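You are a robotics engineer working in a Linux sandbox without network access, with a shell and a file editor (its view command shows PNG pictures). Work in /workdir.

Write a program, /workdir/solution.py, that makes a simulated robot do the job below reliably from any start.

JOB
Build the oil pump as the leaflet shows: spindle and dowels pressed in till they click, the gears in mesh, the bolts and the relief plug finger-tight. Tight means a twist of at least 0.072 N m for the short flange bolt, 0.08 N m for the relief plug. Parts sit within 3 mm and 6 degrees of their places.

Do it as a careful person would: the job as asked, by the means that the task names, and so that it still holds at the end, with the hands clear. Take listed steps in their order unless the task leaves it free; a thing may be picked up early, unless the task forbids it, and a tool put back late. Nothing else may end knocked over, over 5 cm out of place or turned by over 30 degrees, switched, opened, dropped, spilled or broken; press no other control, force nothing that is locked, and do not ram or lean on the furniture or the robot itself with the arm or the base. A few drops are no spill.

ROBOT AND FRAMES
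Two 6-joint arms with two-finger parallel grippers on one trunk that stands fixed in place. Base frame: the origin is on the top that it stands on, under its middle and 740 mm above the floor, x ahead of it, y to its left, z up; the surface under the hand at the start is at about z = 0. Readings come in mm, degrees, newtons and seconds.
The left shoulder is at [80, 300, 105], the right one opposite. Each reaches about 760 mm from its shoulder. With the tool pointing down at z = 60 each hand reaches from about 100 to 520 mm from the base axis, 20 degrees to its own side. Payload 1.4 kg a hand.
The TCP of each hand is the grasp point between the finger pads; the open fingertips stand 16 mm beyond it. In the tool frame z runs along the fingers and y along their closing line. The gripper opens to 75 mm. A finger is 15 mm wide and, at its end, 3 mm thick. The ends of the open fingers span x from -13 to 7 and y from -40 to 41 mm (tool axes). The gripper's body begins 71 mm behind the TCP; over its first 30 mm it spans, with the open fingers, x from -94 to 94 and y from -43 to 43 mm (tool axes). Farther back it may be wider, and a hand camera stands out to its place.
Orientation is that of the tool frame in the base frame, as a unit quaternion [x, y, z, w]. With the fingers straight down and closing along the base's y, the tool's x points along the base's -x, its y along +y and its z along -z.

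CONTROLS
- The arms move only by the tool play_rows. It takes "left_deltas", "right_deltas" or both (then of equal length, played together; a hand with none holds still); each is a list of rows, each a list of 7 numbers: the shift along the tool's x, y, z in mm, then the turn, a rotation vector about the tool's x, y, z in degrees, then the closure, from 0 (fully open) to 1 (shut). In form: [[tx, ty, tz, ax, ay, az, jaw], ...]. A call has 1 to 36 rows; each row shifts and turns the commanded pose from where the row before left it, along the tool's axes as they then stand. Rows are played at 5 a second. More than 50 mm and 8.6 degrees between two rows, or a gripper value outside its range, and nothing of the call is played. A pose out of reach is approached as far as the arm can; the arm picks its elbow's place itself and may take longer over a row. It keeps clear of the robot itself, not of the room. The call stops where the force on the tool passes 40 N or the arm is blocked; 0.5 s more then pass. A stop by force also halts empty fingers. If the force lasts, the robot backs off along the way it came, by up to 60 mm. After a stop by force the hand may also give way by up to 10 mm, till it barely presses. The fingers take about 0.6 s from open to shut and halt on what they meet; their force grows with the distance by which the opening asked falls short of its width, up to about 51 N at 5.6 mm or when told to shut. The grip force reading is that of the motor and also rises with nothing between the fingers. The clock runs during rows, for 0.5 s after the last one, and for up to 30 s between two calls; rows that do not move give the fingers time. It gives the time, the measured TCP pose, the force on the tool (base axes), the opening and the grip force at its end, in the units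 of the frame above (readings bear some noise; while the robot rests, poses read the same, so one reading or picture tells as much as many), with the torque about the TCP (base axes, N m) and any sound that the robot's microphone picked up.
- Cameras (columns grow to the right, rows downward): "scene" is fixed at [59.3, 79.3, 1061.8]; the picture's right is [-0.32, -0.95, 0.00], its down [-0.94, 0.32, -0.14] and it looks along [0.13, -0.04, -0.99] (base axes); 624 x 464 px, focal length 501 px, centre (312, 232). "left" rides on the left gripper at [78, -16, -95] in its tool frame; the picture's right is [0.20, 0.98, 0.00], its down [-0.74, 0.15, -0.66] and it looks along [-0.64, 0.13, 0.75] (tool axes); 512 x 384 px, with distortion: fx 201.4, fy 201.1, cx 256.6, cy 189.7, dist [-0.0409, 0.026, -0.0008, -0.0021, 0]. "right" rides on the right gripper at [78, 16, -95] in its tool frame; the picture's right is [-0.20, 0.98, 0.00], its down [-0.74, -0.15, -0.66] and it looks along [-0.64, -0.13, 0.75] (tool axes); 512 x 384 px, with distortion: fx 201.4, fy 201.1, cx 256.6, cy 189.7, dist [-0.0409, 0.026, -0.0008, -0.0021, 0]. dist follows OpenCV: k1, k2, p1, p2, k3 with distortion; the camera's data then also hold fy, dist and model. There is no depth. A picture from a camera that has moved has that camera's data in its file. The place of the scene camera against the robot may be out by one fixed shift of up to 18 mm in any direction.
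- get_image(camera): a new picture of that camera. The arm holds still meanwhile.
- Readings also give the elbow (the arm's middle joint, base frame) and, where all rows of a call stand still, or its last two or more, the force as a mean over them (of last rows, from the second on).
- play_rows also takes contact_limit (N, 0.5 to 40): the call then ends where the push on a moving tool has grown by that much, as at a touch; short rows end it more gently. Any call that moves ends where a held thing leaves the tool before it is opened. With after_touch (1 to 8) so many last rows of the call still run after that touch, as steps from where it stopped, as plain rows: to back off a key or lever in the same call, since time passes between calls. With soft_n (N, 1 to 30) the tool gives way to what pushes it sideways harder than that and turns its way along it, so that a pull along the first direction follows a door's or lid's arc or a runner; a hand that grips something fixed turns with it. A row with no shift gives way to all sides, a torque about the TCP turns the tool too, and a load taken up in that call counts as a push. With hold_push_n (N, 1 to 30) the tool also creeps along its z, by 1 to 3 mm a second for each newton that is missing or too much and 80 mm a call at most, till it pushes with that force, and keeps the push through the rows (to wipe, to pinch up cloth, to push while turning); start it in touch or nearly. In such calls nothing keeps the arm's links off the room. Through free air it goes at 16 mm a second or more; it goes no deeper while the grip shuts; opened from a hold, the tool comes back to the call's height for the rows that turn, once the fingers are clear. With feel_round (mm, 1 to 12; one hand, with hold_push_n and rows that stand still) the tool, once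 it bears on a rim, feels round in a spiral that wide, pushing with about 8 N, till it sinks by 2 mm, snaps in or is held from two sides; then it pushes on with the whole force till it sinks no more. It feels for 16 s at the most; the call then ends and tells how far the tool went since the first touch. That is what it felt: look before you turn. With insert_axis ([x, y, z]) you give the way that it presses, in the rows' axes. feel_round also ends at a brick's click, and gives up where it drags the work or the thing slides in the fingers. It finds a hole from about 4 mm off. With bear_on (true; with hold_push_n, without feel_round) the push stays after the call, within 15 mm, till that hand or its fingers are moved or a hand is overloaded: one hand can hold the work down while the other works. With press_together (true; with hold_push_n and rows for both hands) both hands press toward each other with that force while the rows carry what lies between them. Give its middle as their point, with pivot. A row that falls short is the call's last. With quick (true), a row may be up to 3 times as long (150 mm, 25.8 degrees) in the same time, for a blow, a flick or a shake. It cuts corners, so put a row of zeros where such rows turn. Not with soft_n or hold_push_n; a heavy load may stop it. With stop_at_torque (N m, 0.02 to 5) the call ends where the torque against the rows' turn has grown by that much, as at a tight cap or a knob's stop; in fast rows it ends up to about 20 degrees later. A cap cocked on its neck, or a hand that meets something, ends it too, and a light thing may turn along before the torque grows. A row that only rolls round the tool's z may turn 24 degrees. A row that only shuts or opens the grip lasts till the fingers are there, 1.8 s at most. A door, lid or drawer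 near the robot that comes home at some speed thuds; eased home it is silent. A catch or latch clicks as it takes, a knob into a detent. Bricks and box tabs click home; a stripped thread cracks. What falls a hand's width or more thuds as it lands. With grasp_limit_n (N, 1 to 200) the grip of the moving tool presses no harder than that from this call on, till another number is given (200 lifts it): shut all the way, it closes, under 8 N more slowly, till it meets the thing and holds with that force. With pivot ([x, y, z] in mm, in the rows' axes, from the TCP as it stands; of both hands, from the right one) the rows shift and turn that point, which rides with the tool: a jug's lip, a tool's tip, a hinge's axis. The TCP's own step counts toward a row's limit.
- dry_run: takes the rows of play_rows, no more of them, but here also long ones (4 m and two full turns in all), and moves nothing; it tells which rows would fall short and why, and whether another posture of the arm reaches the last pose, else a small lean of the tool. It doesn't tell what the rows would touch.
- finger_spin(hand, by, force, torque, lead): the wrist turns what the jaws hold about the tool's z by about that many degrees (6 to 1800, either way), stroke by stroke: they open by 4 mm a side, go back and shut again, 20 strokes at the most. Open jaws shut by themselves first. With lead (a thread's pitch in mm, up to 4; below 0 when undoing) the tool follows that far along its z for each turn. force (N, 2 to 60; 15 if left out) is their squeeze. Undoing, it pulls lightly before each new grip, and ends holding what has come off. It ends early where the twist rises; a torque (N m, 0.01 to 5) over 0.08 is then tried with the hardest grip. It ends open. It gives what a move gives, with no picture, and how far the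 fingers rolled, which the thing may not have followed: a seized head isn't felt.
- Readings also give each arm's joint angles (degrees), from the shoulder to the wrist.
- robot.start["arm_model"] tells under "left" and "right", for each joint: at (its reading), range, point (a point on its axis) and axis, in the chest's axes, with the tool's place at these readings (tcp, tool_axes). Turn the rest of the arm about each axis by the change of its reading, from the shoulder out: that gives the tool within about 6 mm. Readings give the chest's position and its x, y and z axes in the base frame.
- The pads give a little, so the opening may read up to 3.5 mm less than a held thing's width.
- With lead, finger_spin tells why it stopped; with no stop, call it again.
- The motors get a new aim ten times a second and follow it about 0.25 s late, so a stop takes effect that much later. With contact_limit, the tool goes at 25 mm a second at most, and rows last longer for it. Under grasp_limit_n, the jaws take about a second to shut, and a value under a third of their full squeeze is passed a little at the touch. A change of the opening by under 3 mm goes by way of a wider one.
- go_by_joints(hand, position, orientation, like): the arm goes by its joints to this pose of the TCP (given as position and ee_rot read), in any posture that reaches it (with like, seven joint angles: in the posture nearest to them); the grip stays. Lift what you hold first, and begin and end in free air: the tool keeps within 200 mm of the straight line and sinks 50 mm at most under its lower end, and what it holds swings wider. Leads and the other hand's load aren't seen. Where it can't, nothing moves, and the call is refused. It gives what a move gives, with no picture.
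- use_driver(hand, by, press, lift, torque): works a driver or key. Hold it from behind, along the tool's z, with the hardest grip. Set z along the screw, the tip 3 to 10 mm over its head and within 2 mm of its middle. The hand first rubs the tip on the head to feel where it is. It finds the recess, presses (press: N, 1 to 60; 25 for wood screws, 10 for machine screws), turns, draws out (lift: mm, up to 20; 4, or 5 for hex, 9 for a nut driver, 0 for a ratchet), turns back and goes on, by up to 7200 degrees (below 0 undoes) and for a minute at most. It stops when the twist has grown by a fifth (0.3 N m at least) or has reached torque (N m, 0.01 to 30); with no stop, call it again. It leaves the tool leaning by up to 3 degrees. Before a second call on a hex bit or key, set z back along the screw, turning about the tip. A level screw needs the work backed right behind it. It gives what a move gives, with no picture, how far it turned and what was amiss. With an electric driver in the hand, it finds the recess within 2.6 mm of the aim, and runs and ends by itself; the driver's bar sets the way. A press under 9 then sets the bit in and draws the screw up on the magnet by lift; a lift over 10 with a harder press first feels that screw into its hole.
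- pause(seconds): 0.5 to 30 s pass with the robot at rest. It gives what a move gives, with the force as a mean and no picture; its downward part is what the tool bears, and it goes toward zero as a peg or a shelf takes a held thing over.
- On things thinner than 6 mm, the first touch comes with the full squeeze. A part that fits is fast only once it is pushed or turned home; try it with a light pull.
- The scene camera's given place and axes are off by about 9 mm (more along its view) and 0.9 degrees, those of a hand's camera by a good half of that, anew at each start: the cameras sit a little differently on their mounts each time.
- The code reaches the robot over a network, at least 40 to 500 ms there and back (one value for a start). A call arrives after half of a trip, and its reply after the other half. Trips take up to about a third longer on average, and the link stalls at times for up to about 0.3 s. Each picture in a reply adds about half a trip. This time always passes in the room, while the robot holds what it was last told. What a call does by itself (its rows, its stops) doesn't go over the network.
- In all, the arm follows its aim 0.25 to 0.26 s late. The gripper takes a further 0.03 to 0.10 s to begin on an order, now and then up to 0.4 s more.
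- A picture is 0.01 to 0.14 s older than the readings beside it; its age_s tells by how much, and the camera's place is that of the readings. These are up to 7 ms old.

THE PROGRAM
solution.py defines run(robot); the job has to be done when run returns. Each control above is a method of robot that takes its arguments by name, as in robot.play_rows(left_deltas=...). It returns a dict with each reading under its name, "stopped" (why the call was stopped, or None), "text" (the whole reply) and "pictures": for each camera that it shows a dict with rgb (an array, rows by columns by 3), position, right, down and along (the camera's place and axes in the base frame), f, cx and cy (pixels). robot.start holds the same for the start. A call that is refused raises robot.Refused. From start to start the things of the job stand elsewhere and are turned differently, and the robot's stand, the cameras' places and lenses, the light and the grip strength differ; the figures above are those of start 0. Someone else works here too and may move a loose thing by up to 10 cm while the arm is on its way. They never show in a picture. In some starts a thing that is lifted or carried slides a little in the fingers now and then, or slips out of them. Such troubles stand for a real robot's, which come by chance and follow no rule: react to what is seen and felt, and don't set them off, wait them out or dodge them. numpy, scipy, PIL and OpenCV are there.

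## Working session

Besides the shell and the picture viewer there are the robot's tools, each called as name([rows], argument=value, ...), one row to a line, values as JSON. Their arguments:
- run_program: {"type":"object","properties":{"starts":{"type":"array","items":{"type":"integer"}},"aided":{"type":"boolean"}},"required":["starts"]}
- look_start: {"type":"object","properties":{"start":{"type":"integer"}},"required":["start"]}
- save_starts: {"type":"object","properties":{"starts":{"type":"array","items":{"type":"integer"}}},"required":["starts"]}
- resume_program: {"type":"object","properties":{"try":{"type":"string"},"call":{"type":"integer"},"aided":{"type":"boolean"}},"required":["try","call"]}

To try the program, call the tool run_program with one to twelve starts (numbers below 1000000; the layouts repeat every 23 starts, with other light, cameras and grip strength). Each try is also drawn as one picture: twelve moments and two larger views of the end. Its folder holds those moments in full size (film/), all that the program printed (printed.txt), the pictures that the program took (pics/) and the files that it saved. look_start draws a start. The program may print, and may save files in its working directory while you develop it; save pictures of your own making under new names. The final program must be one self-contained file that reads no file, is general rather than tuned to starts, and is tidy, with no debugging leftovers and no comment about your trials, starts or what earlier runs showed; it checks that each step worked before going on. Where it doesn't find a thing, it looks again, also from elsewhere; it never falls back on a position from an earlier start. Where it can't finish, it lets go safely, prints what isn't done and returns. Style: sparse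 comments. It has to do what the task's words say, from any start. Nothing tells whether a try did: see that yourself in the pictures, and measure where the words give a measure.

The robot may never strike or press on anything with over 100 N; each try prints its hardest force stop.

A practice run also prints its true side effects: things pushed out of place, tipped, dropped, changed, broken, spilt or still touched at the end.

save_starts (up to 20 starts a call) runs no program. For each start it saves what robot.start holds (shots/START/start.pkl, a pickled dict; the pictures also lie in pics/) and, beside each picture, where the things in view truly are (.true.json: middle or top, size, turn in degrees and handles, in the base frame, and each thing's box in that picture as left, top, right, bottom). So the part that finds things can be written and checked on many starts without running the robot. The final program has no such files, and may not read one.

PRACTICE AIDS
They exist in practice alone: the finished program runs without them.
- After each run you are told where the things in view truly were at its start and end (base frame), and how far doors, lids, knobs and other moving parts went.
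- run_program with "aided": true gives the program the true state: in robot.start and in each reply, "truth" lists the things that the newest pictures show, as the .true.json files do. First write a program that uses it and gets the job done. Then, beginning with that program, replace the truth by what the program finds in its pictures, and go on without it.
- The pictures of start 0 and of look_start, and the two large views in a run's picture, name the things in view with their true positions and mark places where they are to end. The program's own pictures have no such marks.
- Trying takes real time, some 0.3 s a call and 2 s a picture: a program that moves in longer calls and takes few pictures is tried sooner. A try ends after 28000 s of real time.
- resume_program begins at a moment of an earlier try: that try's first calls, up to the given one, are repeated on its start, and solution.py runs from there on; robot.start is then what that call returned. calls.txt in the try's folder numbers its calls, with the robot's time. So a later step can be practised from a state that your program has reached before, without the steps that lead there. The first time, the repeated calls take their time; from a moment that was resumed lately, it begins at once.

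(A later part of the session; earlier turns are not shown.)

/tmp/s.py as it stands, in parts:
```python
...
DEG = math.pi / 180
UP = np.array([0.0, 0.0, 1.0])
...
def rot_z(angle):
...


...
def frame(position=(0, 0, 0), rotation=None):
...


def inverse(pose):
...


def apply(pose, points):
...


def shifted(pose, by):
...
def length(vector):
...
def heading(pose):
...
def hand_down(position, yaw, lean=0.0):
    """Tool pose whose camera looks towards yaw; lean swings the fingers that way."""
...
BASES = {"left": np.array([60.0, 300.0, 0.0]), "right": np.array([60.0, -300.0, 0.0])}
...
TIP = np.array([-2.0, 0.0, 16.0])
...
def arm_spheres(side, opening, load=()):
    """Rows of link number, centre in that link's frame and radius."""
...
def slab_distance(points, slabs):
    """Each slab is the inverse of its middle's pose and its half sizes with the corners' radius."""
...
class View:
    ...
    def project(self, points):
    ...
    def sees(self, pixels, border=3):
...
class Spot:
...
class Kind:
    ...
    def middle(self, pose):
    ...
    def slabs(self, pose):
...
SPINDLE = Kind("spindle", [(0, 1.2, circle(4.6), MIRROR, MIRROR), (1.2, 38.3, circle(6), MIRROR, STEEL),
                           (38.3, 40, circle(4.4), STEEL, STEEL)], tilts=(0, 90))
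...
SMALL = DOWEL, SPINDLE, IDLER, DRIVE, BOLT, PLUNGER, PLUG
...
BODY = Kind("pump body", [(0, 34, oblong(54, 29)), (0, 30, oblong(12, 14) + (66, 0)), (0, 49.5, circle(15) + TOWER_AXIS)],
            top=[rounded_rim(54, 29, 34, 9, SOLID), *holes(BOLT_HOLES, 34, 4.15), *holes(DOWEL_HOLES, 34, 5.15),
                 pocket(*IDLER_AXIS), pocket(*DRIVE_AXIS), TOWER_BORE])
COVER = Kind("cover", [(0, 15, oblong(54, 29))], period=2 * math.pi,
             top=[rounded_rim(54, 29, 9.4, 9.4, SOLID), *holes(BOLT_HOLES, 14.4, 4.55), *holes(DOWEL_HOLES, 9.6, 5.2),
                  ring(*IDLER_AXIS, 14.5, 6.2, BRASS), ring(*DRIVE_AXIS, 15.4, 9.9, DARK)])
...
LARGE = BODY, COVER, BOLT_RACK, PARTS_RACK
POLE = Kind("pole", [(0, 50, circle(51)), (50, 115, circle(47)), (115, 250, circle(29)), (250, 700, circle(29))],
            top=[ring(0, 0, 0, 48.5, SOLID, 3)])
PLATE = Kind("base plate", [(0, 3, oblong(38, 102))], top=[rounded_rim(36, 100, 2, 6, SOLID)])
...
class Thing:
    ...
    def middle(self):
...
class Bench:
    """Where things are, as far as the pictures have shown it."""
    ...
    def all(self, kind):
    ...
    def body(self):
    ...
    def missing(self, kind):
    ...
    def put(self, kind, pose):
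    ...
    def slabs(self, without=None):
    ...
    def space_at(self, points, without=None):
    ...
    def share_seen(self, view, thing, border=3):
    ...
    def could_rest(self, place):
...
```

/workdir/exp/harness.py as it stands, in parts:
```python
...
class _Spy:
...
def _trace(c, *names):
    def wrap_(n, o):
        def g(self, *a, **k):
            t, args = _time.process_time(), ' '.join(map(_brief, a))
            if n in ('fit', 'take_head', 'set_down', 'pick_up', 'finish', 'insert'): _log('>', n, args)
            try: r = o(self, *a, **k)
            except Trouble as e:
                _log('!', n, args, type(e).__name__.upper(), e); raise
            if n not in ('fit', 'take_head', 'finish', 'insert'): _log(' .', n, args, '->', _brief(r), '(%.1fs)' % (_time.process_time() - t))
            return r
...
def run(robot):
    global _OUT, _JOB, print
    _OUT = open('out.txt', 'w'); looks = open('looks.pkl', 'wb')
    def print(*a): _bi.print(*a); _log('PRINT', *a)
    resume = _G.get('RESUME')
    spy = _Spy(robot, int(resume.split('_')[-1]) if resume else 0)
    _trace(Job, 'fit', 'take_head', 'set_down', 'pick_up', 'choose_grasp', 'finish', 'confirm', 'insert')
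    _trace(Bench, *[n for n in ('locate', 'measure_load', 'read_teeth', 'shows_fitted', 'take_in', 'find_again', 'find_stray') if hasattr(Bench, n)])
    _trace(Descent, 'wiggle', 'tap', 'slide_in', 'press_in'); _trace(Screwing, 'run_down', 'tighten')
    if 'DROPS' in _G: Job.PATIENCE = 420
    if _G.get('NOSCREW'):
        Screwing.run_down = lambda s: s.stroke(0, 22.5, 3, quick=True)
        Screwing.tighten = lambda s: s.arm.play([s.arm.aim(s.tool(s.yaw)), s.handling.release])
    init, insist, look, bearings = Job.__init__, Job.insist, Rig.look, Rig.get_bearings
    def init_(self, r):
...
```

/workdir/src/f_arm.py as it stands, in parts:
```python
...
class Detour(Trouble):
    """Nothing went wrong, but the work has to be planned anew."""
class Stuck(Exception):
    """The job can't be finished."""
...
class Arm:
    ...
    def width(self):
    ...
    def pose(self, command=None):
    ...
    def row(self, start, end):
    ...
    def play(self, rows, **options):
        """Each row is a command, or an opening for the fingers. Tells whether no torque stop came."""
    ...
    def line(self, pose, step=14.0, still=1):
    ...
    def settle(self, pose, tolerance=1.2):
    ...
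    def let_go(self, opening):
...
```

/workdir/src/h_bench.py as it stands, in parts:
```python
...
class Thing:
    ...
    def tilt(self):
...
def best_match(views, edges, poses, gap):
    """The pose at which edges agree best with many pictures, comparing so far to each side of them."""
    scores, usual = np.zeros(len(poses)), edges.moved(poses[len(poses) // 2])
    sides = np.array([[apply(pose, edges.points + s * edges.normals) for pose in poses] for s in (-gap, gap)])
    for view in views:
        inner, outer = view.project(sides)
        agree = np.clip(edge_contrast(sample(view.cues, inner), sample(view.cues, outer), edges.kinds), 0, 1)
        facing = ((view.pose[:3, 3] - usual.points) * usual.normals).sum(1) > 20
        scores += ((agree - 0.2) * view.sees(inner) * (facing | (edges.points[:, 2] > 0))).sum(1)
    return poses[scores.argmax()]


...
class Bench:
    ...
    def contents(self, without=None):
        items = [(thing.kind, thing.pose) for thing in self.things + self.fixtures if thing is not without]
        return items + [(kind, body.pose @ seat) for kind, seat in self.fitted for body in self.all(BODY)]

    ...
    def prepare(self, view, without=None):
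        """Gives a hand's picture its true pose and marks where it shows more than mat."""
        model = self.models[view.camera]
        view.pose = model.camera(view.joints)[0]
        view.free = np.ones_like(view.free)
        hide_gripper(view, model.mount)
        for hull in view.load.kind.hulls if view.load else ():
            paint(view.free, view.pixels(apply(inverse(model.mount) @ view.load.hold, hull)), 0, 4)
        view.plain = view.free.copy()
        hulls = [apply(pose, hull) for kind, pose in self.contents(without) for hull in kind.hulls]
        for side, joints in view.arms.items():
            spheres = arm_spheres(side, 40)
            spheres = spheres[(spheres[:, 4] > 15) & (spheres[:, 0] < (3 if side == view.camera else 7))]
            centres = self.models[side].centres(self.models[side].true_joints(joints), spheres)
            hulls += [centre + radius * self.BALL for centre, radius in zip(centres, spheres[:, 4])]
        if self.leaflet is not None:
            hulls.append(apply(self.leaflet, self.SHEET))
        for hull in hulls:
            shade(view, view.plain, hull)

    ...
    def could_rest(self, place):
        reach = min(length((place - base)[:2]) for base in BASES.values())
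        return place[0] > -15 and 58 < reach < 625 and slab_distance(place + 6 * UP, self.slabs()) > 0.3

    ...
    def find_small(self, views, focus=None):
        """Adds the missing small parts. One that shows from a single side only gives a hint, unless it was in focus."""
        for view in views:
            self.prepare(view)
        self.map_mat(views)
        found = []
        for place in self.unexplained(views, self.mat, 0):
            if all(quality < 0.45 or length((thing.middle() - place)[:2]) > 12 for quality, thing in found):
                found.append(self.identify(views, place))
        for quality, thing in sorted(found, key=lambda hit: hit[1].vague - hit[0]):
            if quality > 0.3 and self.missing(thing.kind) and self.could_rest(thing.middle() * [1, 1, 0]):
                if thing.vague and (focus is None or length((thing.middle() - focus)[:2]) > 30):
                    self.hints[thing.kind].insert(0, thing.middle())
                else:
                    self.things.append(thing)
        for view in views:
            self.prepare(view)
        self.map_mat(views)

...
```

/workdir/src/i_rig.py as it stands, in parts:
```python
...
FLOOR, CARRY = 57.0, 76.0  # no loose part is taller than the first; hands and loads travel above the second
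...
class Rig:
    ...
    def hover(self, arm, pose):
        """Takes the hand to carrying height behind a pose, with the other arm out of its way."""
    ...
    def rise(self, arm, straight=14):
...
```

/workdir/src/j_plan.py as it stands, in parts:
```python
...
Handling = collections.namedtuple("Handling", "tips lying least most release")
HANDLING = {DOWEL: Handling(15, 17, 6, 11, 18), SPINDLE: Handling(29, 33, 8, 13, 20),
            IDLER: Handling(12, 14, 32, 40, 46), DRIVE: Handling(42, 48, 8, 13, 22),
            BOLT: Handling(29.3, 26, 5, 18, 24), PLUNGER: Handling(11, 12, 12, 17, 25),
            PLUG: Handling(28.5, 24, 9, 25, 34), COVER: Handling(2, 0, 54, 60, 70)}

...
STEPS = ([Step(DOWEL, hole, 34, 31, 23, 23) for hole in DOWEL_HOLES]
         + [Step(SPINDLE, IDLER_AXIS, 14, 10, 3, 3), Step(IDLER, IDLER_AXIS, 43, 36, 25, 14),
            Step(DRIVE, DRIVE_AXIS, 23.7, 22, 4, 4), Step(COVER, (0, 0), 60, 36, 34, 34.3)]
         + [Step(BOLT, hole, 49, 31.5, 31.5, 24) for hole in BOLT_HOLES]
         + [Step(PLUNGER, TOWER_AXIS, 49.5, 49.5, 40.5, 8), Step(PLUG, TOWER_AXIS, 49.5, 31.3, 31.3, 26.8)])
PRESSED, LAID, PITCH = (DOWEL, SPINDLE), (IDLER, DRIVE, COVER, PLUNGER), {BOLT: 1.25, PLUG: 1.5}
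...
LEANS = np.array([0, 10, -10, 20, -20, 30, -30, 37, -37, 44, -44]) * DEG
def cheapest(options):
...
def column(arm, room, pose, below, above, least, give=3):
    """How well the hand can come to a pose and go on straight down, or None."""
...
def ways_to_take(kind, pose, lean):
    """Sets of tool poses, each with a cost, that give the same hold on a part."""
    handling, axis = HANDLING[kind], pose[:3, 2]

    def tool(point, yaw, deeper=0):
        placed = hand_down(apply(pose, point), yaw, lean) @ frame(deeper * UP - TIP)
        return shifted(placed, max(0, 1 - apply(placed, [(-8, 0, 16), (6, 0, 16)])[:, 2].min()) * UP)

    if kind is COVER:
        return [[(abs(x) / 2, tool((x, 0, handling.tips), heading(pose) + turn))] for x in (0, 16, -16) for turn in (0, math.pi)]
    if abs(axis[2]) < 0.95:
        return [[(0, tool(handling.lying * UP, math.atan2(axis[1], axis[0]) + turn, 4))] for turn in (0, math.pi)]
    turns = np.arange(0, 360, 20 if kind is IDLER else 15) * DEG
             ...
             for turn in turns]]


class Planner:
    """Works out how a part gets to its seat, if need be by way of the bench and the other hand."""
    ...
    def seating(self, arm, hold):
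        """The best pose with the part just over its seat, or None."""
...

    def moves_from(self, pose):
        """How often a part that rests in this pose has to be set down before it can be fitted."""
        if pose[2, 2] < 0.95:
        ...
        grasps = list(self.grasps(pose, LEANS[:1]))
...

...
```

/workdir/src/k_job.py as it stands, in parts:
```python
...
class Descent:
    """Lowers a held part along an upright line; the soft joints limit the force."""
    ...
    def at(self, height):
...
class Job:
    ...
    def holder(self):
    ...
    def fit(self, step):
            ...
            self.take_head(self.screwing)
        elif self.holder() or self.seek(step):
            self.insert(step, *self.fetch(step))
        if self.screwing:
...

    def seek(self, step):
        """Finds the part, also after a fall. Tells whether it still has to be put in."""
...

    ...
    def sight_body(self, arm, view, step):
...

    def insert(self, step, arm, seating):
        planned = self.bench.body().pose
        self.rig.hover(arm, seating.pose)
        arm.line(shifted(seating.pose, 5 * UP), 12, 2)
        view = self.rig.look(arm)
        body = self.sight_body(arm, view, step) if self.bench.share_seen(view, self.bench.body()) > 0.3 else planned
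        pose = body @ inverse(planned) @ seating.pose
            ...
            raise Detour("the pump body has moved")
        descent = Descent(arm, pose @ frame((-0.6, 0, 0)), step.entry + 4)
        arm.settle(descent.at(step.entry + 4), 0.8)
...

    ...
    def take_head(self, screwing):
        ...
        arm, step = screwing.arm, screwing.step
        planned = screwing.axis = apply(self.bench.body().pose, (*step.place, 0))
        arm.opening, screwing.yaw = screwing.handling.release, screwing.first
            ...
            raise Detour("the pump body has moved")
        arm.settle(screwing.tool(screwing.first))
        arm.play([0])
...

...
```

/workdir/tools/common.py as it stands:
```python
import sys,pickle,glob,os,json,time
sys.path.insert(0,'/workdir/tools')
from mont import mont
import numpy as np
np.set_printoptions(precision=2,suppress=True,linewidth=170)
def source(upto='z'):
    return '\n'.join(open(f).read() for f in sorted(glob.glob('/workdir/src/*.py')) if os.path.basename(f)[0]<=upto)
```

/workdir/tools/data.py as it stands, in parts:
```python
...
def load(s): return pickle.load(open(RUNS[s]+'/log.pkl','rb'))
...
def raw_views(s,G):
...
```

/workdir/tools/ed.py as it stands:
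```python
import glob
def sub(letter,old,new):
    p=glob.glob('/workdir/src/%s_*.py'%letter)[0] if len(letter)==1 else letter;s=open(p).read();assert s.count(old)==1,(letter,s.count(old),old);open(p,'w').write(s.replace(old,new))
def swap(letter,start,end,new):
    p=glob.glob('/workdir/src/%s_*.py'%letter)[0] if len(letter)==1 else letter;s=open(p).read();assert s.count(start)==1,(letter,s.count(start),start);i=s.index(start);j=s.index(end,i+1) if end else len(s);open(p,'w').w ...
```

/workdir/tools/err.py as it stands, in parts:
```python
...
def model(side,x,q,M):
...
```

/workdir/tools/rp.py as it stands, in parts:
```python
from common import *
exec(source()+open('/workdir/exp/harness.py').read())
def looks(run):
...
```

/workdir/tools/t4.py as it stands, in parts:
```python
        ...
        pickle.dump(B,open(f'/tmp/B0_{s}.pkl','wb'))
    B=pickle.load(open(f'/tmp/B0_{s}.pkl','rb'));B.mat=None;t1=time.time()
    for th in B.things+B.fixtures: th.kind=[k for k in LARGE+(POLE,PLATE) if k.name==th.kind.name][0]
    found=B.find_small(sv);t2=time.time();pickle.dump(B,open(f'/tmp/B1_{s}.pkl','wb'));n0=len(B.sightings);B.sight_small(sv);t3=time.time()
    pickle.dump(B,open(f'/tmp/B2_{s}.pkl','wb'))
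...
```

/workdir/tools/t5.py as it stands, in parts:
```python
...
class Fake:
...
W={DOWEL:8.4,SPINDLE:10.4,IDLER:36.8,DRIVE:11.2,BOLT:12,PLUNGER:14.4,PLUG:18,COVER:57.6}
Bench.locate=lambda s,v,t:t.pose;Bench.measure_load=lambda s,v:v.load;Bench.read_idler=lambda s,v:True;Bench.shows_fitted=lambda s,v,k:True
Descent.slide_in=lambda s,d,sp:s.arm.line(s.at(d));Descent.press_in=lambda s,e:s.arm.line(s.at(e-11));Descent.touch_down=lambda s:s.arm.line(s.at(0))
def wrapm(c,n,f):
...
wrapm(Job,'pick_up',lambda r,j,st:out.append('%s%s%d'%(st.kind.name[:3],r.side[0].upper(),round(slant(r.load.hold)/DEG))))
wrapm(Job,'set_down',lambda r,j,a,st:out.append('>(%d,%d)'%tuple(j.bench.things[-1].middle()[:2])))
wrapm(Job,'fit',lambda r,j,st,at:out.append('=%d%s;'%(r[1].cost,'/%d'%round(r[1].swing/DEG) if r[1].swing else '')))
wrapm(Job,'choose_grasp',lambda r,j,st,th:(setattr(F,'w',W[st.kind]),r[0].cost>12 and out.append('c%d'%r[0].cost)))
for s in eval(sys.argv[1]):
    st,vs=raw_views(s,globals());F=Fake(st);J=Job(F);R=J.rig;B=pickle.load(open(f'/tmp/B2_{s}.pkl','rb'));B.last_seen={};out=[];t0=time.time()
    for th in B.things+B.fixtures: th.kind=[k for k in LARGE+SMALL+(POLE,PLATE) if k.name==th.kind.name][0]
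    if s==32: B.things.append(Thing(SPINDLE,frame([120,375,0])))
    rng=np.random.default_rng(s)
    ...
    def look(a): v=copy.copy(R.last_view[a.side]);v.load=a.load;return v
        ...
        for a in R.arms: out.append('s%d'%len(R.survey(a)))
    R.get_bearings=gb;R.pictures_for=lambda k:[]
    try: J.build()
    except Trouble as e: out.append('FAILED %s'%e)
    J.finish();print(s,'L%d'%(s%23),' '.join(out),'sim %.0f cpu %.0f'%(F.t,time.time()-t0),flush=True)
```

```bash
cd /workdir/tools && python3 - <<'E'
from ed import *
T='/workdir/tools/t4.py'
sub(T,"B.mat=None;t1=time.time()","B.mat=None;t1=time.time()\n    for k,v in Bench(B.models).__dict__.items(): B.__dict__.setdefault(k,v)\n    for t in B.things+B.fixtures: t.__dict__.setdefault('vague',False)")
s=open(T).read();i=s.index(",'minq");j=s.index(",'MISS'");open(T,'w').write(s[:i]+",'extra',[(t.kind.name,t.middle().round()) for t in B.things if t.kind in SMALL and min(length(t.middle()-apply(Gg,u['centre'])) for u in truth)>8],'hints',{k.name:np.round(v).tolist() for k,v in B.hints.items() if v}"+s[j:])
T='/workdir/tools/t5.py'
sub(T,"Bench.locate=lambda s,v,t:t.pose;","Bench.locate=lambda s,v,t,p=0:t.pose;")
sub(T,"Bench.read_idler=lambda s,v:True","Bench.read_teeth=lambda s,v,k:True")
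sub(T,"Descent.slide_in=lambda s,d,sp:s.arm.line(s.at(d));Descent.press_in=lambda s,e:s.arm.line(s.at(e-11))","Descent.slide_in=lambda s,d:s.arm.line(s.at(d.depth));Descent.press_in=lambda s,e:s.arm.line(s.at(e.depth))")
sub(T,"wrapm(Job,'set_down',lambda r,j,a,st:out.append('>(%d,%d)'%tuple(j.bench.things[-1].middle()[:2])))","""wrapm(Job,'set_down',lambda r,j,a,st:out.append('>(%d,%d)'%tuple(j.bench.things[-1].middle()[:2])))
def lose(B,kind,place,dropped=False):
    a=J.holder()
    if a: B.put(kind,a.pose()@a.load.hold);out.append('ROUGH')
Bench.lose=lose""")
sub(T,"wrapm(Job,'fit',lambda r,j,st,at:out.append('=%d%s;'%(r[1].cost,'/%d'%round(r[1].swing/DEG) if r[1].swing else '')))","wrapm(Job,'insert',lambda r,j,st,a,se:out.append('=%d%s;'%(se.cost,'/%d'%round(se.swing/DEG) if se.swing else '')))")
sub(T,"r[0].cost>12 and out.append('c%d'%r[0].cost)","r.cost>12 and out.append('c%d'%r.cost)")
sub(T,"B.last_seen={};","")
sub(T,"    if s==32: B.things","    B.hints=collections.defaultdict(list)\n    if s==32 and B.missing(SPINDLE): B.things")
sub(T,"R.pictures_for=lambda k:[]","R.searches=lambda k:[] if B.all(k) else (_ for _ in ()).throw(Stuck('lost'))")
sub(T,"except Trouble as e","except Stuck as e")
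E
time timeout 560 ./par t4.py "range(23,46)" | sort -n | cut -c1-260
```

```text
23 n 21 57 leaf [0. 2.] -0.0 fix [  -2    0   61  300   61 -300] err 1.0 1.8 extra [] hints {}  [] t 0 24 2
24 n 22 56 leaf [-1.  2.] 0.1 fix [  -1   -1   59  301   59 -302] err 0.9 1.6 extra [] hints {}  [] t 0 42 1
25 n 19 47 leaf [-0.  1.] -0.3 fix [  -2    1   62  298   61 -299] err 0.8 1.4 extra [] hints {'dowel': [[529.0, 531.0, 12.0]]} MISS [('dowel', [529.0, 534.0, 12.0])] t 0 25 1
26 n 15 40 leaf [ 0. -0.] 0.4 fix [  -1   -1   60  299   61 -301] err 0.8 1.3 extra [] hints {'dowel': [[427.0, 528.0, 12.0]]} MISS [('dowel', [422.0, 527.0, 12.0])] t 0 19 1
27 n 18 40 leaf [-0. -1.] -0.2 fix [   0    0   61  300   61 -300] err 0.8 1.2 extra [] hints {}  [] t 0 31 1
28 n 21 48 leaf [1. 0.] -0.5 fix [  -1    0   61  300   61 -300] err 0.8 1.9 extra [] hints {}  [] t 0 23 1
29 n 20 54 leaf [-1.  1.] -0.1 fix [  -1    1   60  301   61 -301] err 0.7 1.3 extra [] hints {}  [] t 0 26 1
30 n 19 58 leaf [0. 1.] 0.5 fix [  -1   -1   59  299   61 -301] err 0.8 1.3 extra [] hints {}  [] t 0 22 1
31 n 18 46 leaf [-1. -0.] -0.5 fix [  -1    0   59  300   59 -300] err 0.7 1.2 extra [] hints {'bolt': [[337.0, -412.0, 18.0], [336.0, -412.0, 18.0]]} MISS [('short flange bolt', [337.0, -407.0, 18.0])] t 0 26 1
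32 n 21 48 leaf [-0.  2.] 0.2 fix [  -1   -1   60  299   60 -301] err 0.9 1.4 extra [('bolt', array([   1., -288.,   18.])), ('bolt', array([  1., 284.,  18.]))] hints {} MISS [('idler spindle', [123.0, 375.0, 20.0]), ('short flange bolt', [164.0, -186.0, 18.0
33 n 17 44 leaf [-1.  1.] 0.1 fix [  -1    0   61  300   59 -300] err 0.7 1.8 extra [] hints {}  [] t 0 22 1
34 n 18 59 leaf [-0. -0.] -0.1 fix [  -3   -1   60  300   60 -300] err 0.6 1.1 extra [] hints {}  [] t 0 19 1
35 n 23 54 leaf [-0.  1.] -0.1 fix [  -2    0   61  300   60 -300] err 0.7 1.0 extra [] hints {'drive gear': [[301.0, 345.0, 28.0]]} MISS [('drive gear', [314.0, 345.0, 28.0])] t 0 20 1
36 n 21 54 leaf [-0.  2.] 0.2 fix [  -2    1   60  301   61 -299] err 0.8 1.2 extra [] hints {}  [] t 0 30 1
37 n 21 51 leaf [1. 0.] 0.7 fix [  -2    1   59  301   62 -299] err 0.7 1.2 extra [] hints {}  [] t 0 37 1
38 n 21 46 leaf [1. 1.] 0.7 fix [  -2    0   60  300   59 -300] err 0.9 1.7 extra [] hints {}  [] t 0 26 1
39 n 20 49 leaf [-0.  0.] 0.0 fix [  -2    0   60  300   61 -300] err 0.9 1.4 extra [] hints {}  [] t 0 26 1
40 n 20 53 leaf [1. 1.] 0.3 fix [  -2    1   62  301   59 -299] err 0.7 1.3 extra [] hints {}  [] t 0 30 1
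41 n 20 43 leaf [-2.  0.] -0.1 fix [  -2   -1   59  299   60 -301] err 0.7 1.1 extra [] hints {}  [] t 0 24 1
42 n 17 53 leaf [1. 1.] 0.8 fix [  -3    1   61  301   61 -301] err 0.8 1.4 extra [] hints {}  [] t 0 29 1
43 n 17 52 leaf [-2.  1.] -0.5 fix [   0    0   60  300   62 -300] err 1.0 2.1 extra [] hints {}  [] t 0 30 1
44 n 15 48 leaf [0. 1.] 0.1 fix [  -3    0   62  299   60 -301] err 0.9 1.9 extra [] hints {}  [] t 0 30 1
45 n 17 60 leaf [-1.  0.] 0.3 fix [  -2    1   61  301   59 -301] err 0.9 1.4 extra [] hints {}  [] t 0 22 2
real	5m36.425s
user	10m39.601s
sys	0m2.339s
```

```bash
cd /workdir/tools && grep -n "def could_rest" -A4 ../src_024/h_bench.py; cat > a20.py <<'E'
from data import *
exec(source('h'))
s=32
st,vs=raw_views(s,globals());sv=vs[:16]
B=pickle.load(open(f'/tmp/B0_{s}.pkl','rb'));B.mat=None
for k,v in Bench(B.models).__dict__.items(): B.__dict__.setdefault(k,v)
for th in B.things+B.fixtures: th.vague=False;th.kind=[k for k in LARGE+(POLE,PLATE) if k.name==th.kind.name][0]
o=Bench.identify
def idf(s,*a):
    r=o(s,*a);print(a[1].round(),'%.2f'%r[0],r[1].kind.name,r[1].middle().round(),round(r[1].tilt()/DEG),r[1].vague);return r
Bench.identify=idf
B.find_small(sv)
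ims=[]
for P in ([1,284,18],[164,-186,18],[123,375,20]):
  n=0
  for v in sv:
    c=v.project(np.array(P,float))
    if v.sees(c) and n<6:
        im=cv2.copyMakeBorder(np.ascontiguousarray(v.rgb[...,::-1]*(0.6+0.4*v.plain[...,None])).astype(np.uint8),50,50,50,50,0);x,y=c.astype(int)
        ims.append(cv2.resize(im[y:y+100,x:x+100],None,fx=2,fy=2));n+=1
  ims+=[np.zeros((200,200,3),np.uint8)]*(6-n)
cv2.imwrite('/workdir/v/a.png',np.vstack([np.hstack(ims[k:k+6]) for k in (0,6,12)]))
E
python3 a20.py
```

```text
[176. 198.   0.] 0.41 dowel [176. 198.  12.] 0 False
[348. 224.   0.] 0.70 idler gear [347. 224.  10.] 0 False
[358. 147.   0.] 0.54 dowel [358. 147.  12.] 0 False
[418. 215.   0.] 0.56 plunger [419. 215.   9.] 0 False
[258. 142.   0.] 0.15 bolt [256. 135.  18.] 180 True
[  54. -115.    0.] 0.66 bolt [  55. -115.   18.] 0 False
[174.  21.   0.] 0.63 bolt [174.  21.  18.] 0 False
[428.  40.   0.] 0.60 relief plug [428.  40.  18.] 0 False
[400. 160.   0.] 0.55 bolt [401. 160.  18.] 0 False
[ 146. -188.    0.] 0.58 bolt [ 146. -188.   18.] 0 False
[105. 373.   0.] 0.28 spindle [105. 374.  20.] 0 True
[ 92. 165.   0.] 0.72 drive gear [ 92. 165.  28.] 0 False
[  -0. -294.    0.] 0.62 bolt [   1. -288.   18.] 0 False
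[  2. 291.   0.] 0.61 bolt [  1. 284.  18.] 0 False
[110. 360.   0.] 0.28 spindle [105. 374.  20.] 0 True
```

View /workdir/v/a.png

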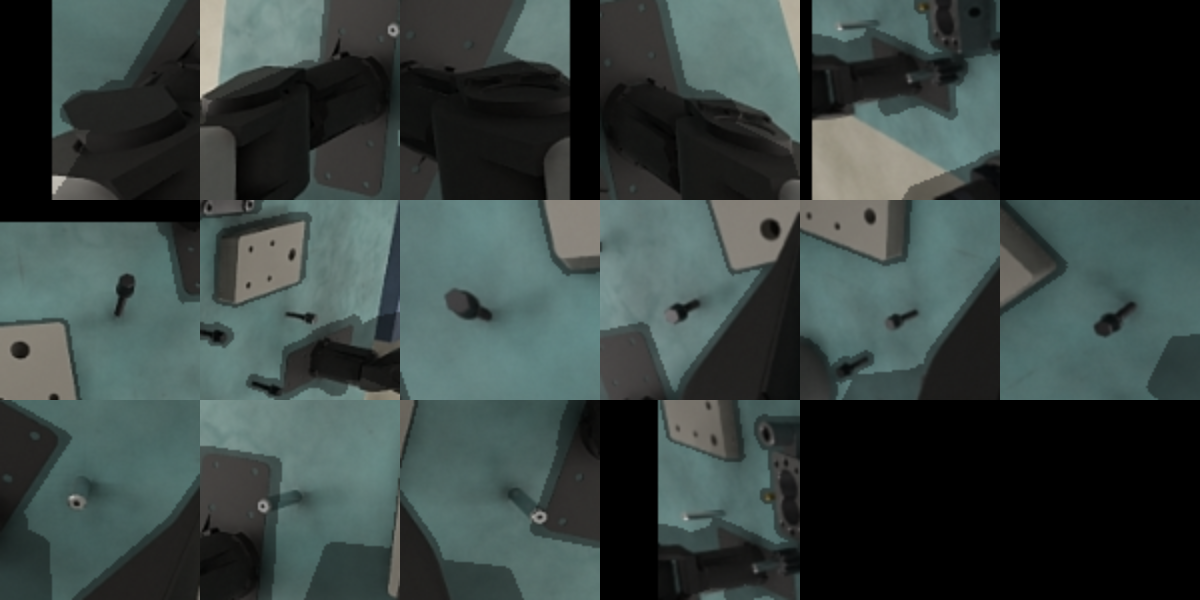

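```bash
cd /workdir/tools && python3 - <<'E'
from ed import *
sub('h','''            spheres = arm_spheres(side, 40)
''','''            spheres = np.vstack([arm_spheres(side, 40), (0, 18, 0, -5, 62)])
''')
sub('h','58 < reach < 625','66 < reach < 625')
swap('h','''        for quality, thing in sorted(found, key=lambda hit: hit[1].vague''','''        for view in views:''','''        for quality, thing in sorted(found, key=lambda hit: hit[1].vague - hit[0]):
            if quality > 0.2 and self.missing(thing.kind) and self.could_rest(thing.middle() * [1, 1, 0]):
                in_focus = focus is not None and length((thing.middle() - focus)[:2]) < 30
                if quality > 0.3 and (in_focus or not thing.vague):
                    self.things.append(thing)
                elif not in_focus and all(length(hint - thing.middle()) > 30 for hint in self.hints[thing.kind]):
                    self.hints[thing.kind].insert(0, thing.middle())
''')
sub('h','One that shows from a single side only gives a hint, unless it was in focus.','One that shows faintly or from a single side is only a hint for a closer look.')
E
timeout 200 python3 t4.py "[32]" | cut -c1-300; (timeout 380 ./par t5.py "[38,42,32,23,40,28]") | cut -c1-420
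```

```text
32 n 21 54 leaf [-1.  1.] 0.3 fix [  -1   -1   60  299   60 -301] err 1.1 1.9 extra [] hints {'spindle': [[105.0, 374.0, 20.0]]} MISS [('idler spindle', [123.0, 375.0, 20.0])] t 0 22 1
```

```bash
pkill -f t5.py; cat /tmp/o0 | cut -c1-400 | uniq -c | head -30; echo; cat /tmp/o1 | cut -c1-400| uniq -c | head -30
```

```text
      1 38 L15 s6 s7 c35 c31 dowL-10 =11; c41 c41 dowL-30 ROUGH >(109,-79) dowL0 =8; spiL0 =9; idlL0 =1; driL0 =-1; covL0 =0; c35 c35 bolL0 =35/180; c31 c29 bolL0 =29/180; c31 c29 bolL0 =29/180; c102 c100 bolR0 >(109,-80) c33 c30 bolL0 =30/180; pluL0 =8; c101 c100 relR0 >(109,-80) c29 c26 relL0 =26/180; sim 837 cpu 47
      1 32 L9 s7 s7 dowL0 =8; dowL0 =8; c26 c23 spiL0 =9; idlL0 =-1; driL0 =-1; covR0 =3; c38 c38 bolL0 =36/180; c29 c29 bolL0 =29/180; c34 c34 bolL0 =32/180; c65 c64 bolL0 =29/180; pluL0 =8; c26 c25 relL0 =25/180; sim 744 cpu 30
```

```bash
cd /workdir/tools && python3 - <<'E'
from ed import *
T='/workdir/tools/t5.py'
sub(T,"for s in eval(sys.argv[1]):","""def trace(c,n):
    o=getattr(c,n)
    def g(*a,**k):
        t=time.time()
        try: return o(*a,**k)
        except Trouble as e:
            out.append('!'+n[0])
            if os.environ.get('V'): print(n,e,STEPS[J.done].kind.name,a[2][:3,3] if n=='hover' else '','yaw %.0f tilt %.0f'%(heading(a[2])/DEG,math.acos(-a[2][2,2])/DEG) if n=='hover' else '','%.1fs'%(time.time()-t),flush=True)
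            raise
    setattr(c,n,g)
trace(Rig,'hover')
for s in eval(sys.argv[1]):""")
E
export OMP_NUM_THREADS=1; (V=1 timeout 90 python3 t5.py "[42]" > /tmp/o0 2>&1 &  V=1 timeout 90 python3 t5.py "[40]" > /tmp/o1 2>&1; wait); head -20 /tmp/o0 | cut -c1-400; head -20 /tmp/o1 | cut -c1-400
```

```text
(no output)
```

```bash
cd /workdir/tools && export OMP_NUM_THREADS=1; cat > /tmp/w.py <<'E'
import faulthandler,sys,signal,traceback
sys.path.insert(0,'/workdir/tools')
def h(sig,f):
    print(' '.join(out)[-600:],[fr.name for fr in traceback.extract_stack(f)][2:],flush=True);signal.alarm(25)
signal.signal(signal.SIGALRM,h);signal.alarm(25)
exec(open('/workdir/tools/t5.py').read())
E
(V=1 timeout 80 python3 -u /tmp/w.py "[42]" > /tmp/o0 2>&1 &  V=1 timeout 80 python3 -u /tmp/w.py "[40]" > /tmp/o1 2>&1; wait); head -20 /tmp/o0 | cut -c1-800; head -20 /tmp/o1 | cut -c1-800
```

```text
s6 s7 c13 dowL0 =11; dowL0 =8; spiR0 =9; idlR0 =2; driR0 =0; covR0 =0; ['build', 'insist', 'fit', 'fetch', 'g', 'pick_up', 'approach', 'g', 'choose_grasp', 'cheapest', 'relay_grasp', 'placing', 'moves_from', 'grasps', 'column', 'clearance', 'sphere_gap', 'length']
s6 s7 c13 dowL0 =11; dowL0 =8; spiR0 =9; idlR0 =2; driR0 =0; covR0 =0; ['build', 'insist', 'fit', 'fetch', 'g', 'pick_up', 'approach', 'g', 'choose_grasp', 'cheapest', 'relay_grasp', 'placing', 'column']
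s6 s7 c13 dowL0 =11; dowL0 =8; spiR0 =9; idlR0 =2; driR0 =0; covR0 =0; ['build', 'insist', 'fit', 'fetch', 'g', 'pick_up', 'approach', 'g', 'choose_grasp', 'cheapest', 'relay_grasp', 'placing', 'column', 'tool', 'forward', 'link_frames']
s6 s7 dowL0 =8; c14 dowL0 =9; spiL0 =9; ['build', 'insist', 'fit', 'fetch', 'g', 'pick_up', 'approach', 'g', 'choose_grasp', 'cheapest', 'direct_grasp', 'cheapest', '<genexpr>', 'seating', 'cheapest', 'seatings_for', 'column', 'clearance', 'slab_distance']
s6 s7 dowL0 =8; c14 dowL0 =9; spiL0 =9; idlL0 =0; driL0 =2; covR0 =1; c35 c34 bolR0 =34/180; c50 c50 bolL0 =50/180; c31 c29 bolR0 =29/180; c83 c82 bolR0 =82/60; pluL0 =9; ['build', 'insist', 'fit', 'fetch', 'g', 'pick_up', 'approach', 'g', 'choose_grasp', 'cheapest', 'relay_grasp', 'placing', 'column', 'tool', 'forward', 'link_frames', '_broadcast_to_dispatcher']
s6 s7 dowL0 =8; c14 dowL0 =9; spiL0 =9; idlL0 =0; driL0 =2; covR0 =1; c35 c34 bolR0 =34/180; c50 c50 bolL0 =50/180; c31 c29 bolR0 =29/180; c83 c82 bolR0 =82/60; pluL0 =9; c202 ['build', 'insist', 'fit', 'fetch', 'g', 'pick_up', 'approach', 'g', 'choose_grasp', 'cheapest', 'relay_grasp', 'placing', 'column', 'posture', 'solve_joints']
```

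```bash
cd /workdir/tools && export OMP_NUM_THREADS=1; cat > a21.py <<'E'
from data import *
exec(source())
def setup(s):
    st,_=load(s)
    class F: start=st
    J=Job(F);R=J.rig;B=pickle.load(open(f'/tmp/B2_{s}.pkl','rb'))
    for th in B.things+B.fixtures: th.kind=[k for k in LARGE+SMALL+(POLE,PLATE) if k.name==th.kind.name][0]
    J.bench=R.bench=B;B.hints=collections.defaultdict(list)
    for a in R.arms: a.model=B.models[a.side]
    return J,R,B
if __name__=='__main__':
  for s in eval(sys.argv[1]):
    J,R,B=setup(s);body=B.body().pose;row=[]
    for k,st in enumerate(STEPS):
        if B.all(st.kind): B.things.remove(B.all(st.kind)[0])
        if st.kind in PITCH:
            P=Planner(R,st);hold=inverse(hand_down((0,0,HANDLING[st.kind].tips),math.pi/2)@frame(-TIP));p=apply(body,(*st.place,0));c=[]
            for a in R.arms:
                se=P.seating(a,hold);c.append('%d:%s'%(length(p-BASES[a.side]),'%d/%d'%(se.cost,se.swing/DEG+.5) if se else '-'))
            row.append(' '.join(c))
        B.fitted.append((st.kind,frame((*st.place,st.seat))))
    print(s,'L%d'%(s%23),body[:2,3].round(),'%d'%(heading(body)/DEG),'e4 %.1f %.1f'%tuple(a.model.errors[3] for a in R.arms),' | '.join(row),flush=True)
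E
timeout 300 ./par a21.py "range(23,46)" | sort -n
```

```text
23 L0 [282.  45.] 55 e4 -4.0 0.5 368:37/180 371:33/180 | 310:29/180 450:93/60 | 331:37/180 372:30/180 | 350:31/180 449:88/60 | 327:26/180 488:-
24 L1 [ 211. -133.] 177 e4 -1.2 3.7 456:- 265:32/180 | 465:- 185:29/180 | 492:- 238:36/180 | 426:90/60 219:29/180 | 436:97/60 185:25/180
25 L2 [383. 183.] 117 e4 1.1 -0.8 386:33/180 581:- | 301:29/180 583:- | 361:36/180 545:- | 330:29/180 617:- | 290:25/180 621:-
26 L3 [340. 293.] -95 e4 0.1 -4.0 266:29/180 686:- | 300:35/180 626:- | 305:29/180 699:- | 260:36/180 612:- | 285:36/180 583:-
27 L4 [ 297. -144.] -95 e4 0.8 -2.3 459:- 296:29/180 | 546:- 277:36/180 | 483:- 324:29/180 | 525:- 244:33/180 | 569:- 242:35/180
28 L5 [246.  13.] 91 e4 -3.2 -1.0 385:34/180 343:36/180 | 298:30/180 387:32/180 | 366:37/180 320:30/180 | 321:29/180 407:36/180 | 278:25/180 431:79/60
29 L6 [153. -69.] -109 e4 0.6 0.2 337:30/180 287:29/180 | 424:51/180 211:33/180 | 361:30/180 289:31/180 | 404:53/120 209:29/180 | 447:- 170:25/180
30 L7 [340. -86.] 25 e4 -0.8 1.6 491:- 310:31/180 | 466:- 394:32/180 | 451:- 319:29/180 | 505:- 387:36/180 | 497:- 428:47/180
31 L8 [ 277. -123.] 126 e4 -2.5 -0.5 511:- 301:35/180 | 441:- 264:29/180 | 517:- 261:36/180 | 434:91/60 303:29/180 | 399:33/180 293:25/180
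32 L9 [195. 119.] 0 e4 3.3 2.9 222:36/180 410:39/180 | 236:29/180 472:- | 187:32/180 449:- | 265:29/180 435:82/60 | 279:25/180 470:-
33 L10 [304.   9.] -148 e4 -1.4 -2.8 367:31/180 437:- | 395:39/180 350:32/180 | 406:41/180 424:85/60 | 355:36/180 365:31/180 | 376:39/180 321:25/180
34 L11 [330. 178.] -91 e4 -5.5 0.4 264:29/180 575:- | 330:34/180 524:- | 302:29/180 592:- | 295:37/180 504:- | 333:35/180 481:-
35 L12 [ 317. -151.] 23 e4 2.1 2.1 536:- 256:32/180 | 505:- 338:29/180 | 496:- 261:29/180 | 544:- 334:32/180 | 533:- 374:27/180
36 L13 [107.  94.] -89 e4 -0.4 1.8 169:30/180 433:87/60 | 253:29/180 361:34/180 | 179:29/180 438:89/60 | 246:72/60 355:82/60 | 287:65/60 319:77/60
37 L14 [225. 100.] -4 e4 -0.8 -5.9 250:36/180 402:88/60 | 274:29/180 465:- | 218:32/180 441:- | 300:29/180 428:- | 318:25/180 463:-
38 L15 [334. 204.] -1 e4 4.5 -0.0 261:35/180 538:- | 322:29/180 609:- | 247:29/180 575:- | 333:30/180 575:- | 365:26/180 613:-
39 L16 [272. 187.] -30 e4 1.3 -0.3 200:32/180 517:- | 280:29/180 547:- | 203:29/180 556:- | 278:32/180 507:- | 317:25/180 526:-
40 L17 [345. -46.] 43 e4 0.9 -1.6 472:- 344:34/180 | 426:50/180 420:82/60 | 432:84/60 342:29/180 | 466:- 421:82/60 | 448:- 459:-
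41 L18 [144. -20.] 74 e4 0.9 -0.2 374:32/180 254:33/180 | 287:30/180 331:29/180 | 356:40/120 253:29/180 | 309:29/180 332:32/180 | 266:25/180 370:27/180
42 L19 [114. -55.] -56 e4 1.2 -2.3 333:- 267:- | 387:32/180 241:36/180 | 315:76/60 292:69/60 | 402:53/180 209:32/180 | 431:79/60 204:34/180
43 L20 [367. -54.] -59 e4 0.1 -4.1 427:52/180 381:33/180 | 511:- 409:56/180 | 435:82/60 420:88/60 | 504:- 369:38/180 | 545:- 389:45/180
44 L21 [346.  51.] -152 e4 1.9 -0.8 377:31/180 495:- | 386:38/180 408:42/180 | 412:39/180 481:- | 347:34/180 425:82/60 | 358:36/180 381:28/180
45 L22 [ 209. -189.] 115 e4 -0.5 1.4 547:- 202:35/180 | 476:- 178:29/180 | 553:- 162:35/180 | 470:- 215:29/180 | 434:84/60 215:25/180
```

```bash
cd /workdir/tools && export OMP_NUM_THREADS=1; python3 - <<'E'
from ed import *
sub('j','COVER: Handling(2, 0, 54, 60, 70)}','COVER: Handling(2, 0, 54, 60, 70),\n            BODY: Handling(14, 0, 54, 61, 75)}')
sub('j','''    if kind is COVER:
        return [[(abs(x) / 2, tool((x, 0, handling.tips), heading(pose) + turn))] for x in (0, 16, -16) for turn in (0, math.pi)]''','''    if kind in LARGE:
        return [[(abs(x) / 2, tool((kind.centre[0] + x, 0, handling.tips), heading(pose) + turn))]
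                for x in (0, 16, -16) for turn in (0, math.pi)]''')
sub('j','''    def moves_from(self, pose):''','''    def awkwardness(self):
        """The cost of the best seating, however the part is held."""
        for lean in LEANS[:5]:
            holds = [inverse(ways[0][1]) for ways in ways_to_take(self.kind, frame(), lean)]
            if best := cheapest(self.seating(arm, hold) for arm in self.rig.arms for hold in holds):
                return best.cost + abs(lean) / DEG
        return 300

    def moves_from(self, pose):''')
open('/workdir/src/j_plan.py','a').write('''

def plan_body_shift(rig, steps):
    """If the next seat is awkward: a grasp on the pump body and the short shift that suits all remaining steps best."""
    body, now = rig.bench.body(), Planner(rig, steps[0]).awkwardness()
    if now < 70:
        return None
    carry, home, options = steps[0]._replace(kind=BODY), body.spot, []
    grasps = sorted(Planner(rig, carry).grasps(home.pose, LEANS[:7]), key=lambda grasp: grasp.cost)
    outline = apply(home.pose, np.vstack([BODY.top[0].points, BODY.corners])) * [1, 1, 0]
    for radius, angle in itertools.product((22, 38, 80), np.arange(0, 360, 30) * DEG):
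        shift = radius * rot_z(angle)[:, 0]
        body.spot = Spot(shifted(home.pose, shift))
        swept = np.vstack([outline + share * shift for share in np.linspace(0.2, 1, 5)])
        if rig.bench.space_at(swept, body).min() > 6 and Planner(rig, steps[0]).awkwardness() < now - 20:
            rooms = Planner(rig, carry).wide
            if grasp := next((each for each in grasps if column(each.arm, rooms[each.arm], shifted(each.pose, shift), 0, CARRY, 2.5)), None):
                worst = max(Planner(rig, step).awkwardness() for step in steps if step is steps[0] or step.kind in PITCH)
                options.append((worst + radius ** 2 / 100, grasp, shift))
    body.spot = home
    return cheapest(options)[1:] if options else None
''')
sub('h','for kind, seat in self.fitted for body in self.all(BODY)]','for kind, seat in self.fitted for body in self.all(BODY) if body is not without]')
sub('k','''        elif self.holder() or self.seek(step):
''','''        elif not self.holder() and (plan := plan_body_shift(self.rig, STEPS[self.done:])):
            self.shift_body(step, *plan)
            raise Detour("the pump body has been shifted")
        elif self.holder() or self.seek(step):
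''')
sub('k','''    def seek(self, step):''','''    def shift_body(self, step, grasp, shift):
        arm, planned = grasp.arm, self.bench.body().pose
        arm.opening = grasp.opening
        self.rig.hover(arm, grasp.pose)
        arm.settle(self.check_body(arm, step, planned) @ inverse(planned) @ grasp.pose)
        arm.play([0])
        start = arm.pose()
        if HANDLING[BODY].least < arm.width() < HANDLING[BODY].most:
            for offset in (20 * UP, 20 * UP + shift, shift):
                arm.line(shifted(start, offset), 4, 2)
        arm.let_go(grasp.opening)
        self.bench.body().spot = Spot(shifted(planned, (arm.pose() - start)[:3, 3] * [1, 1, 0]))
        self.rig.rise(arm, 36)
        self.sight_body(arm, self.rig.look(arm), step)

    def seek(self, step):''')
swap('k','''    def insert(self, step, arm, seating):''','''        descent = Descent(arm, pose @''','''    def check_body(self, arm, step, planned):
        """The body's pose from a last close look, which has to bear out the plan."""
        view = self.rig.look(arm)
        pose = self.sight_body(arm, view, step) if self.bench.share_seen(view, self.bench.body()) > 0.3 else planned
        if length(apply(pose, (*step.place, 0)) - apply(planned, (*step.place, 0))) > 4:
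            raise Detour("the pump body has moved")
        return pose

    def insert(self, step, arm, seating):
        planned = self.bench.body().pose
        self.rig.hover(arm, seating.pose)
        arm.line(shifted(seating.pose, 5 * UP), 12, 2)
        body = self.check_body(arm, step, planned)
        pose = body @ inverse(planned) @ seating.pose
''')
swap('k','''        planned = screwing.axis = apply''','''        arm.settle(screwing.tool(screwing.first))''','''        planned = self.bench.body().pose
        arm.opening, screwing.yaw, screwing.axis = screwing.handling.release, screwing.first, apply(planned, (*step.place, 0))
        self.rig.hover(arm, screwing.tool(screwing.first))
        screwing.axis = apply(self.check_body(arm, step, planned), (*step.place, 0))
''')
sub('/workdir/exp/harness.py',"'finish', 'confirm', 'insert')","'finish', 'confirm', 'insert', 'shift_body')")
sub('/workdir/exp/harness.py',"'pick_up', 'finish', 'insert')","'pick_up', 'finish', 'insert', 'shift_body')")
T='/workdir/tools/t5.py'
sub(T,"trace(Rig,'hover')\n","trace(Rig,'hover')\nsb=Job.shift_body\ndef sb_(j,st,g,sh): F.w=57;out.append('SHIFT%s%d(%d,%d)'%(g.arm.side[0],g.cost,*sh[:2]));sb(j,st,g,sh)\nJob.shift_body=sb_\n")
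E
(timeout 400 ./par t5.py "[42,40,36,43]") | cut -c1-420
```

```text
42 L19 s6 s7 c13 dowL0 =11; dowL0 =8; spiR0 =9; idlR0 =2; driR0 =0; covR0 =0; SHIFTr4(-40,-69) SHIFTr4(38,0) c39 c39 bolR0 =39/120; c36 c36 bolR0 =36/180; c32 c30 bolR0 =30/180; c48 c44 bolR0 =38/180; pluR0 =8; c39 c38 relR0 =38/180; sim 794 cpu 36
36 L13 s7 s7 dowL0 =8; dowL0 =8; spiL0 =9; idlL0 =1; driL0 =-1; covL0 =0; c31 c30 bolL0 =30/180; c30 c29 bolL0 =29/180; c29 c29 bolL0 =29/180; c75 c74 bolL0 =72/60; pluL0 =8; c79 c77 relR0 =77/60; sim 805 cpu 30
40 L17 s6 s7 dowL0 =8; c14 dowL0 =9; spiL0 =9; idlL0 =0; driL0 =2; covR0 =1; c35 c34 bolR0 =34/180; c50 c50 bolL0 =50/180; c31 c29 bolR0 =29/180; SHIFTl6(-38,0) c38 c37 bolR0 =37/180; pluL0 =8; c90 c87 relR0 =87/60; sim 860 cpu 58
43 L20 s6 s8 dowL0 =8; c33 c33 dowL-10 =23; spiR0 =9; c14 c13 idlL0 =13; c14 c14 driL0 =14; covR0 =0; c33 c33 bolR0 =33/180; c57 c56 bolR0 =56/180; SHIFTr5(-19,10) c40 c39 bolL0 =39/180; c41 c38 bolR0 =38/180; pluR0 =8; c40 c40 relR0 =40/180; sim 817 cpu 55
```

```bash
cd /workdir/tools && export OMP_NUM_THREADS=1; cat > a22.py <<'E'
exec(open('/workdir/tools/a21.py').read().split("if __name__")[0])
for s,k0 in ((42,6),(40,9),(36,9)):
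    J,R,B=setup(s)
    for st in STEPS[:k0]:
        B.things.remove(B.all(st.kind)[0]);B.fitted.append((st.kind,frame((*st.place,st.seat))))
    body=B.body();home=body.pose;print(s,[(t.kind.name,t.middle()[:2].round().tolist()) for t in B.things])
    outline = apply(home, np.vstack([BODY.top[0].points, BODY.corners])) * [1, 1, 0]
    for a in range(0,360,30):
        sh=44*rot_z(a*DEG)[:,0];body.spot=Spot(shifted(home,sh));sw=np.vstack([outline+x*sh for x in np.linspace(.2,1,5)])
        sp=slab_distance(sw,B.slabs(body)).min()
        if sp>0: print(' ',a,'%.0f %.0f'%(sp,B.space_at(sw,body).min()),[round(Planner(R,st).awkwardness()) for st in STEPS[k0:] if st.kind in PITCH])
E
python3 a22.py; grep -h -i -A3 "side eff" ../runs/018_start0/printed.txt ../runs/018_start0/calls.txt | head
```

```text
42 [('pump body', [114.0, -55.0]), ('bolt holder', [264.0, -388.0]), ('parts holder', [267.0, 82.0]), ('plunger', [404.0, -19.0]), ('bolt', [150.0, -278.0]), ('relief plug', [215.0, -526.0]), ('bolt', [224.0, -269.0]), ('bolt', [243.0, -43.0]), ('bolt', [361.0, -259.0])]
  0 28 0 [33, 34, 30, 33, 36]
  30 26 0 [70, 32, 30, 33, 36]
  60 22 0 [80, 30, 38, 32, 30]
  90 14 0 [300, 30, 70, 32, 29]
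  210 6 6 [300, 37, 300, 47, 34]
  240 19 4 [300, 37, 70, 33, 35]
  270 24 0 [72, 37, 34, 33, 36]
  300 27 0 [44, 37, 30, 33, 36]
  330 29 0 [30, 37, 30, 34, 37]
40 [('pump body', [345.0, -46.0]), ('bolt holder', [266.0, -340.0]), ('parts holder', [269.0, 130.0]), ('relief plug', [316.0, -179.0]), ('plunger', [284.0, 250.0]), ('bolt', [403.0, -133.0])]
  0 40 40 [300, 300]
  30 60 49 [300, 300]
  60 58 58 [300, 85]
  90 39 39 [86, 43]
  120 28 28 [48, 33]
  150 30 30 [48, 30]
  180 49 49 [37, 38]
  210 53 53 [35, 46]
  240 32 32 [35, 46]
  270 26 26 [39, 85]
  300 27 27 [53, 300]
  330 28 28 [300, 300]
36 [('pump body', [107.0, 94.0]), ('bolt holder', [257.0, -92.0]), ('parts holder', [263.0, 378.0]), ('relief plug', [346.0, -111.0]), ('plunger', [399.0, 194.0]), ('bolt', [189.0, 84.0])]
  0 5 0 [30, 29]
  30 11 0 [32, 29]
  60 19 0 [34, 28]
  90 5 4 [45, 30]
  120 11 8 [75, 72]
  150 22 9 [300, 300]
  180 8 5 [300, 300]
  210 2 1 [300, 300]
  240 15 0 [300, 300]
  270 37 0 [300, 66]
  300 28 0 [70, 28]
  330 11 0 [34, 29]
```

```bash
cd /workdir/tools && export OMP_NUM_THREADS=1; cat > a23.py <<'E'
exec(open('/workdir/tools/a21.py').read().split("if __name__")[0])
ims=[]
for s in (42,36,23,39):
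    J,R,B=setup(s);g=B.GRID;d=slab_distance(g.reshape(-1,3)+UP,B.slabs()).reshape(g.shape[:2])
    im=np.full(g.shape,200,np.uint8);im[d<0]=(90,90,90);im[B.from_clutter==0]=(0,0,255);im[(B.from_clutter==0)&(d<0)]=(0,0,120)
    cv2.polylines(im,[np.rint((B.mat[:,0]-g[0,0,:2])/B.CELL).astype(np.int32)[:,::-1]],True,(0,150,0));ims.append(im)
cv2.imwrite('/workdir/v/a.png',np.vstack([np.hstack(ims[:2]),np.hstack(ims[2:])]))
E
python3 a23.py
```

```text
(no output)
```

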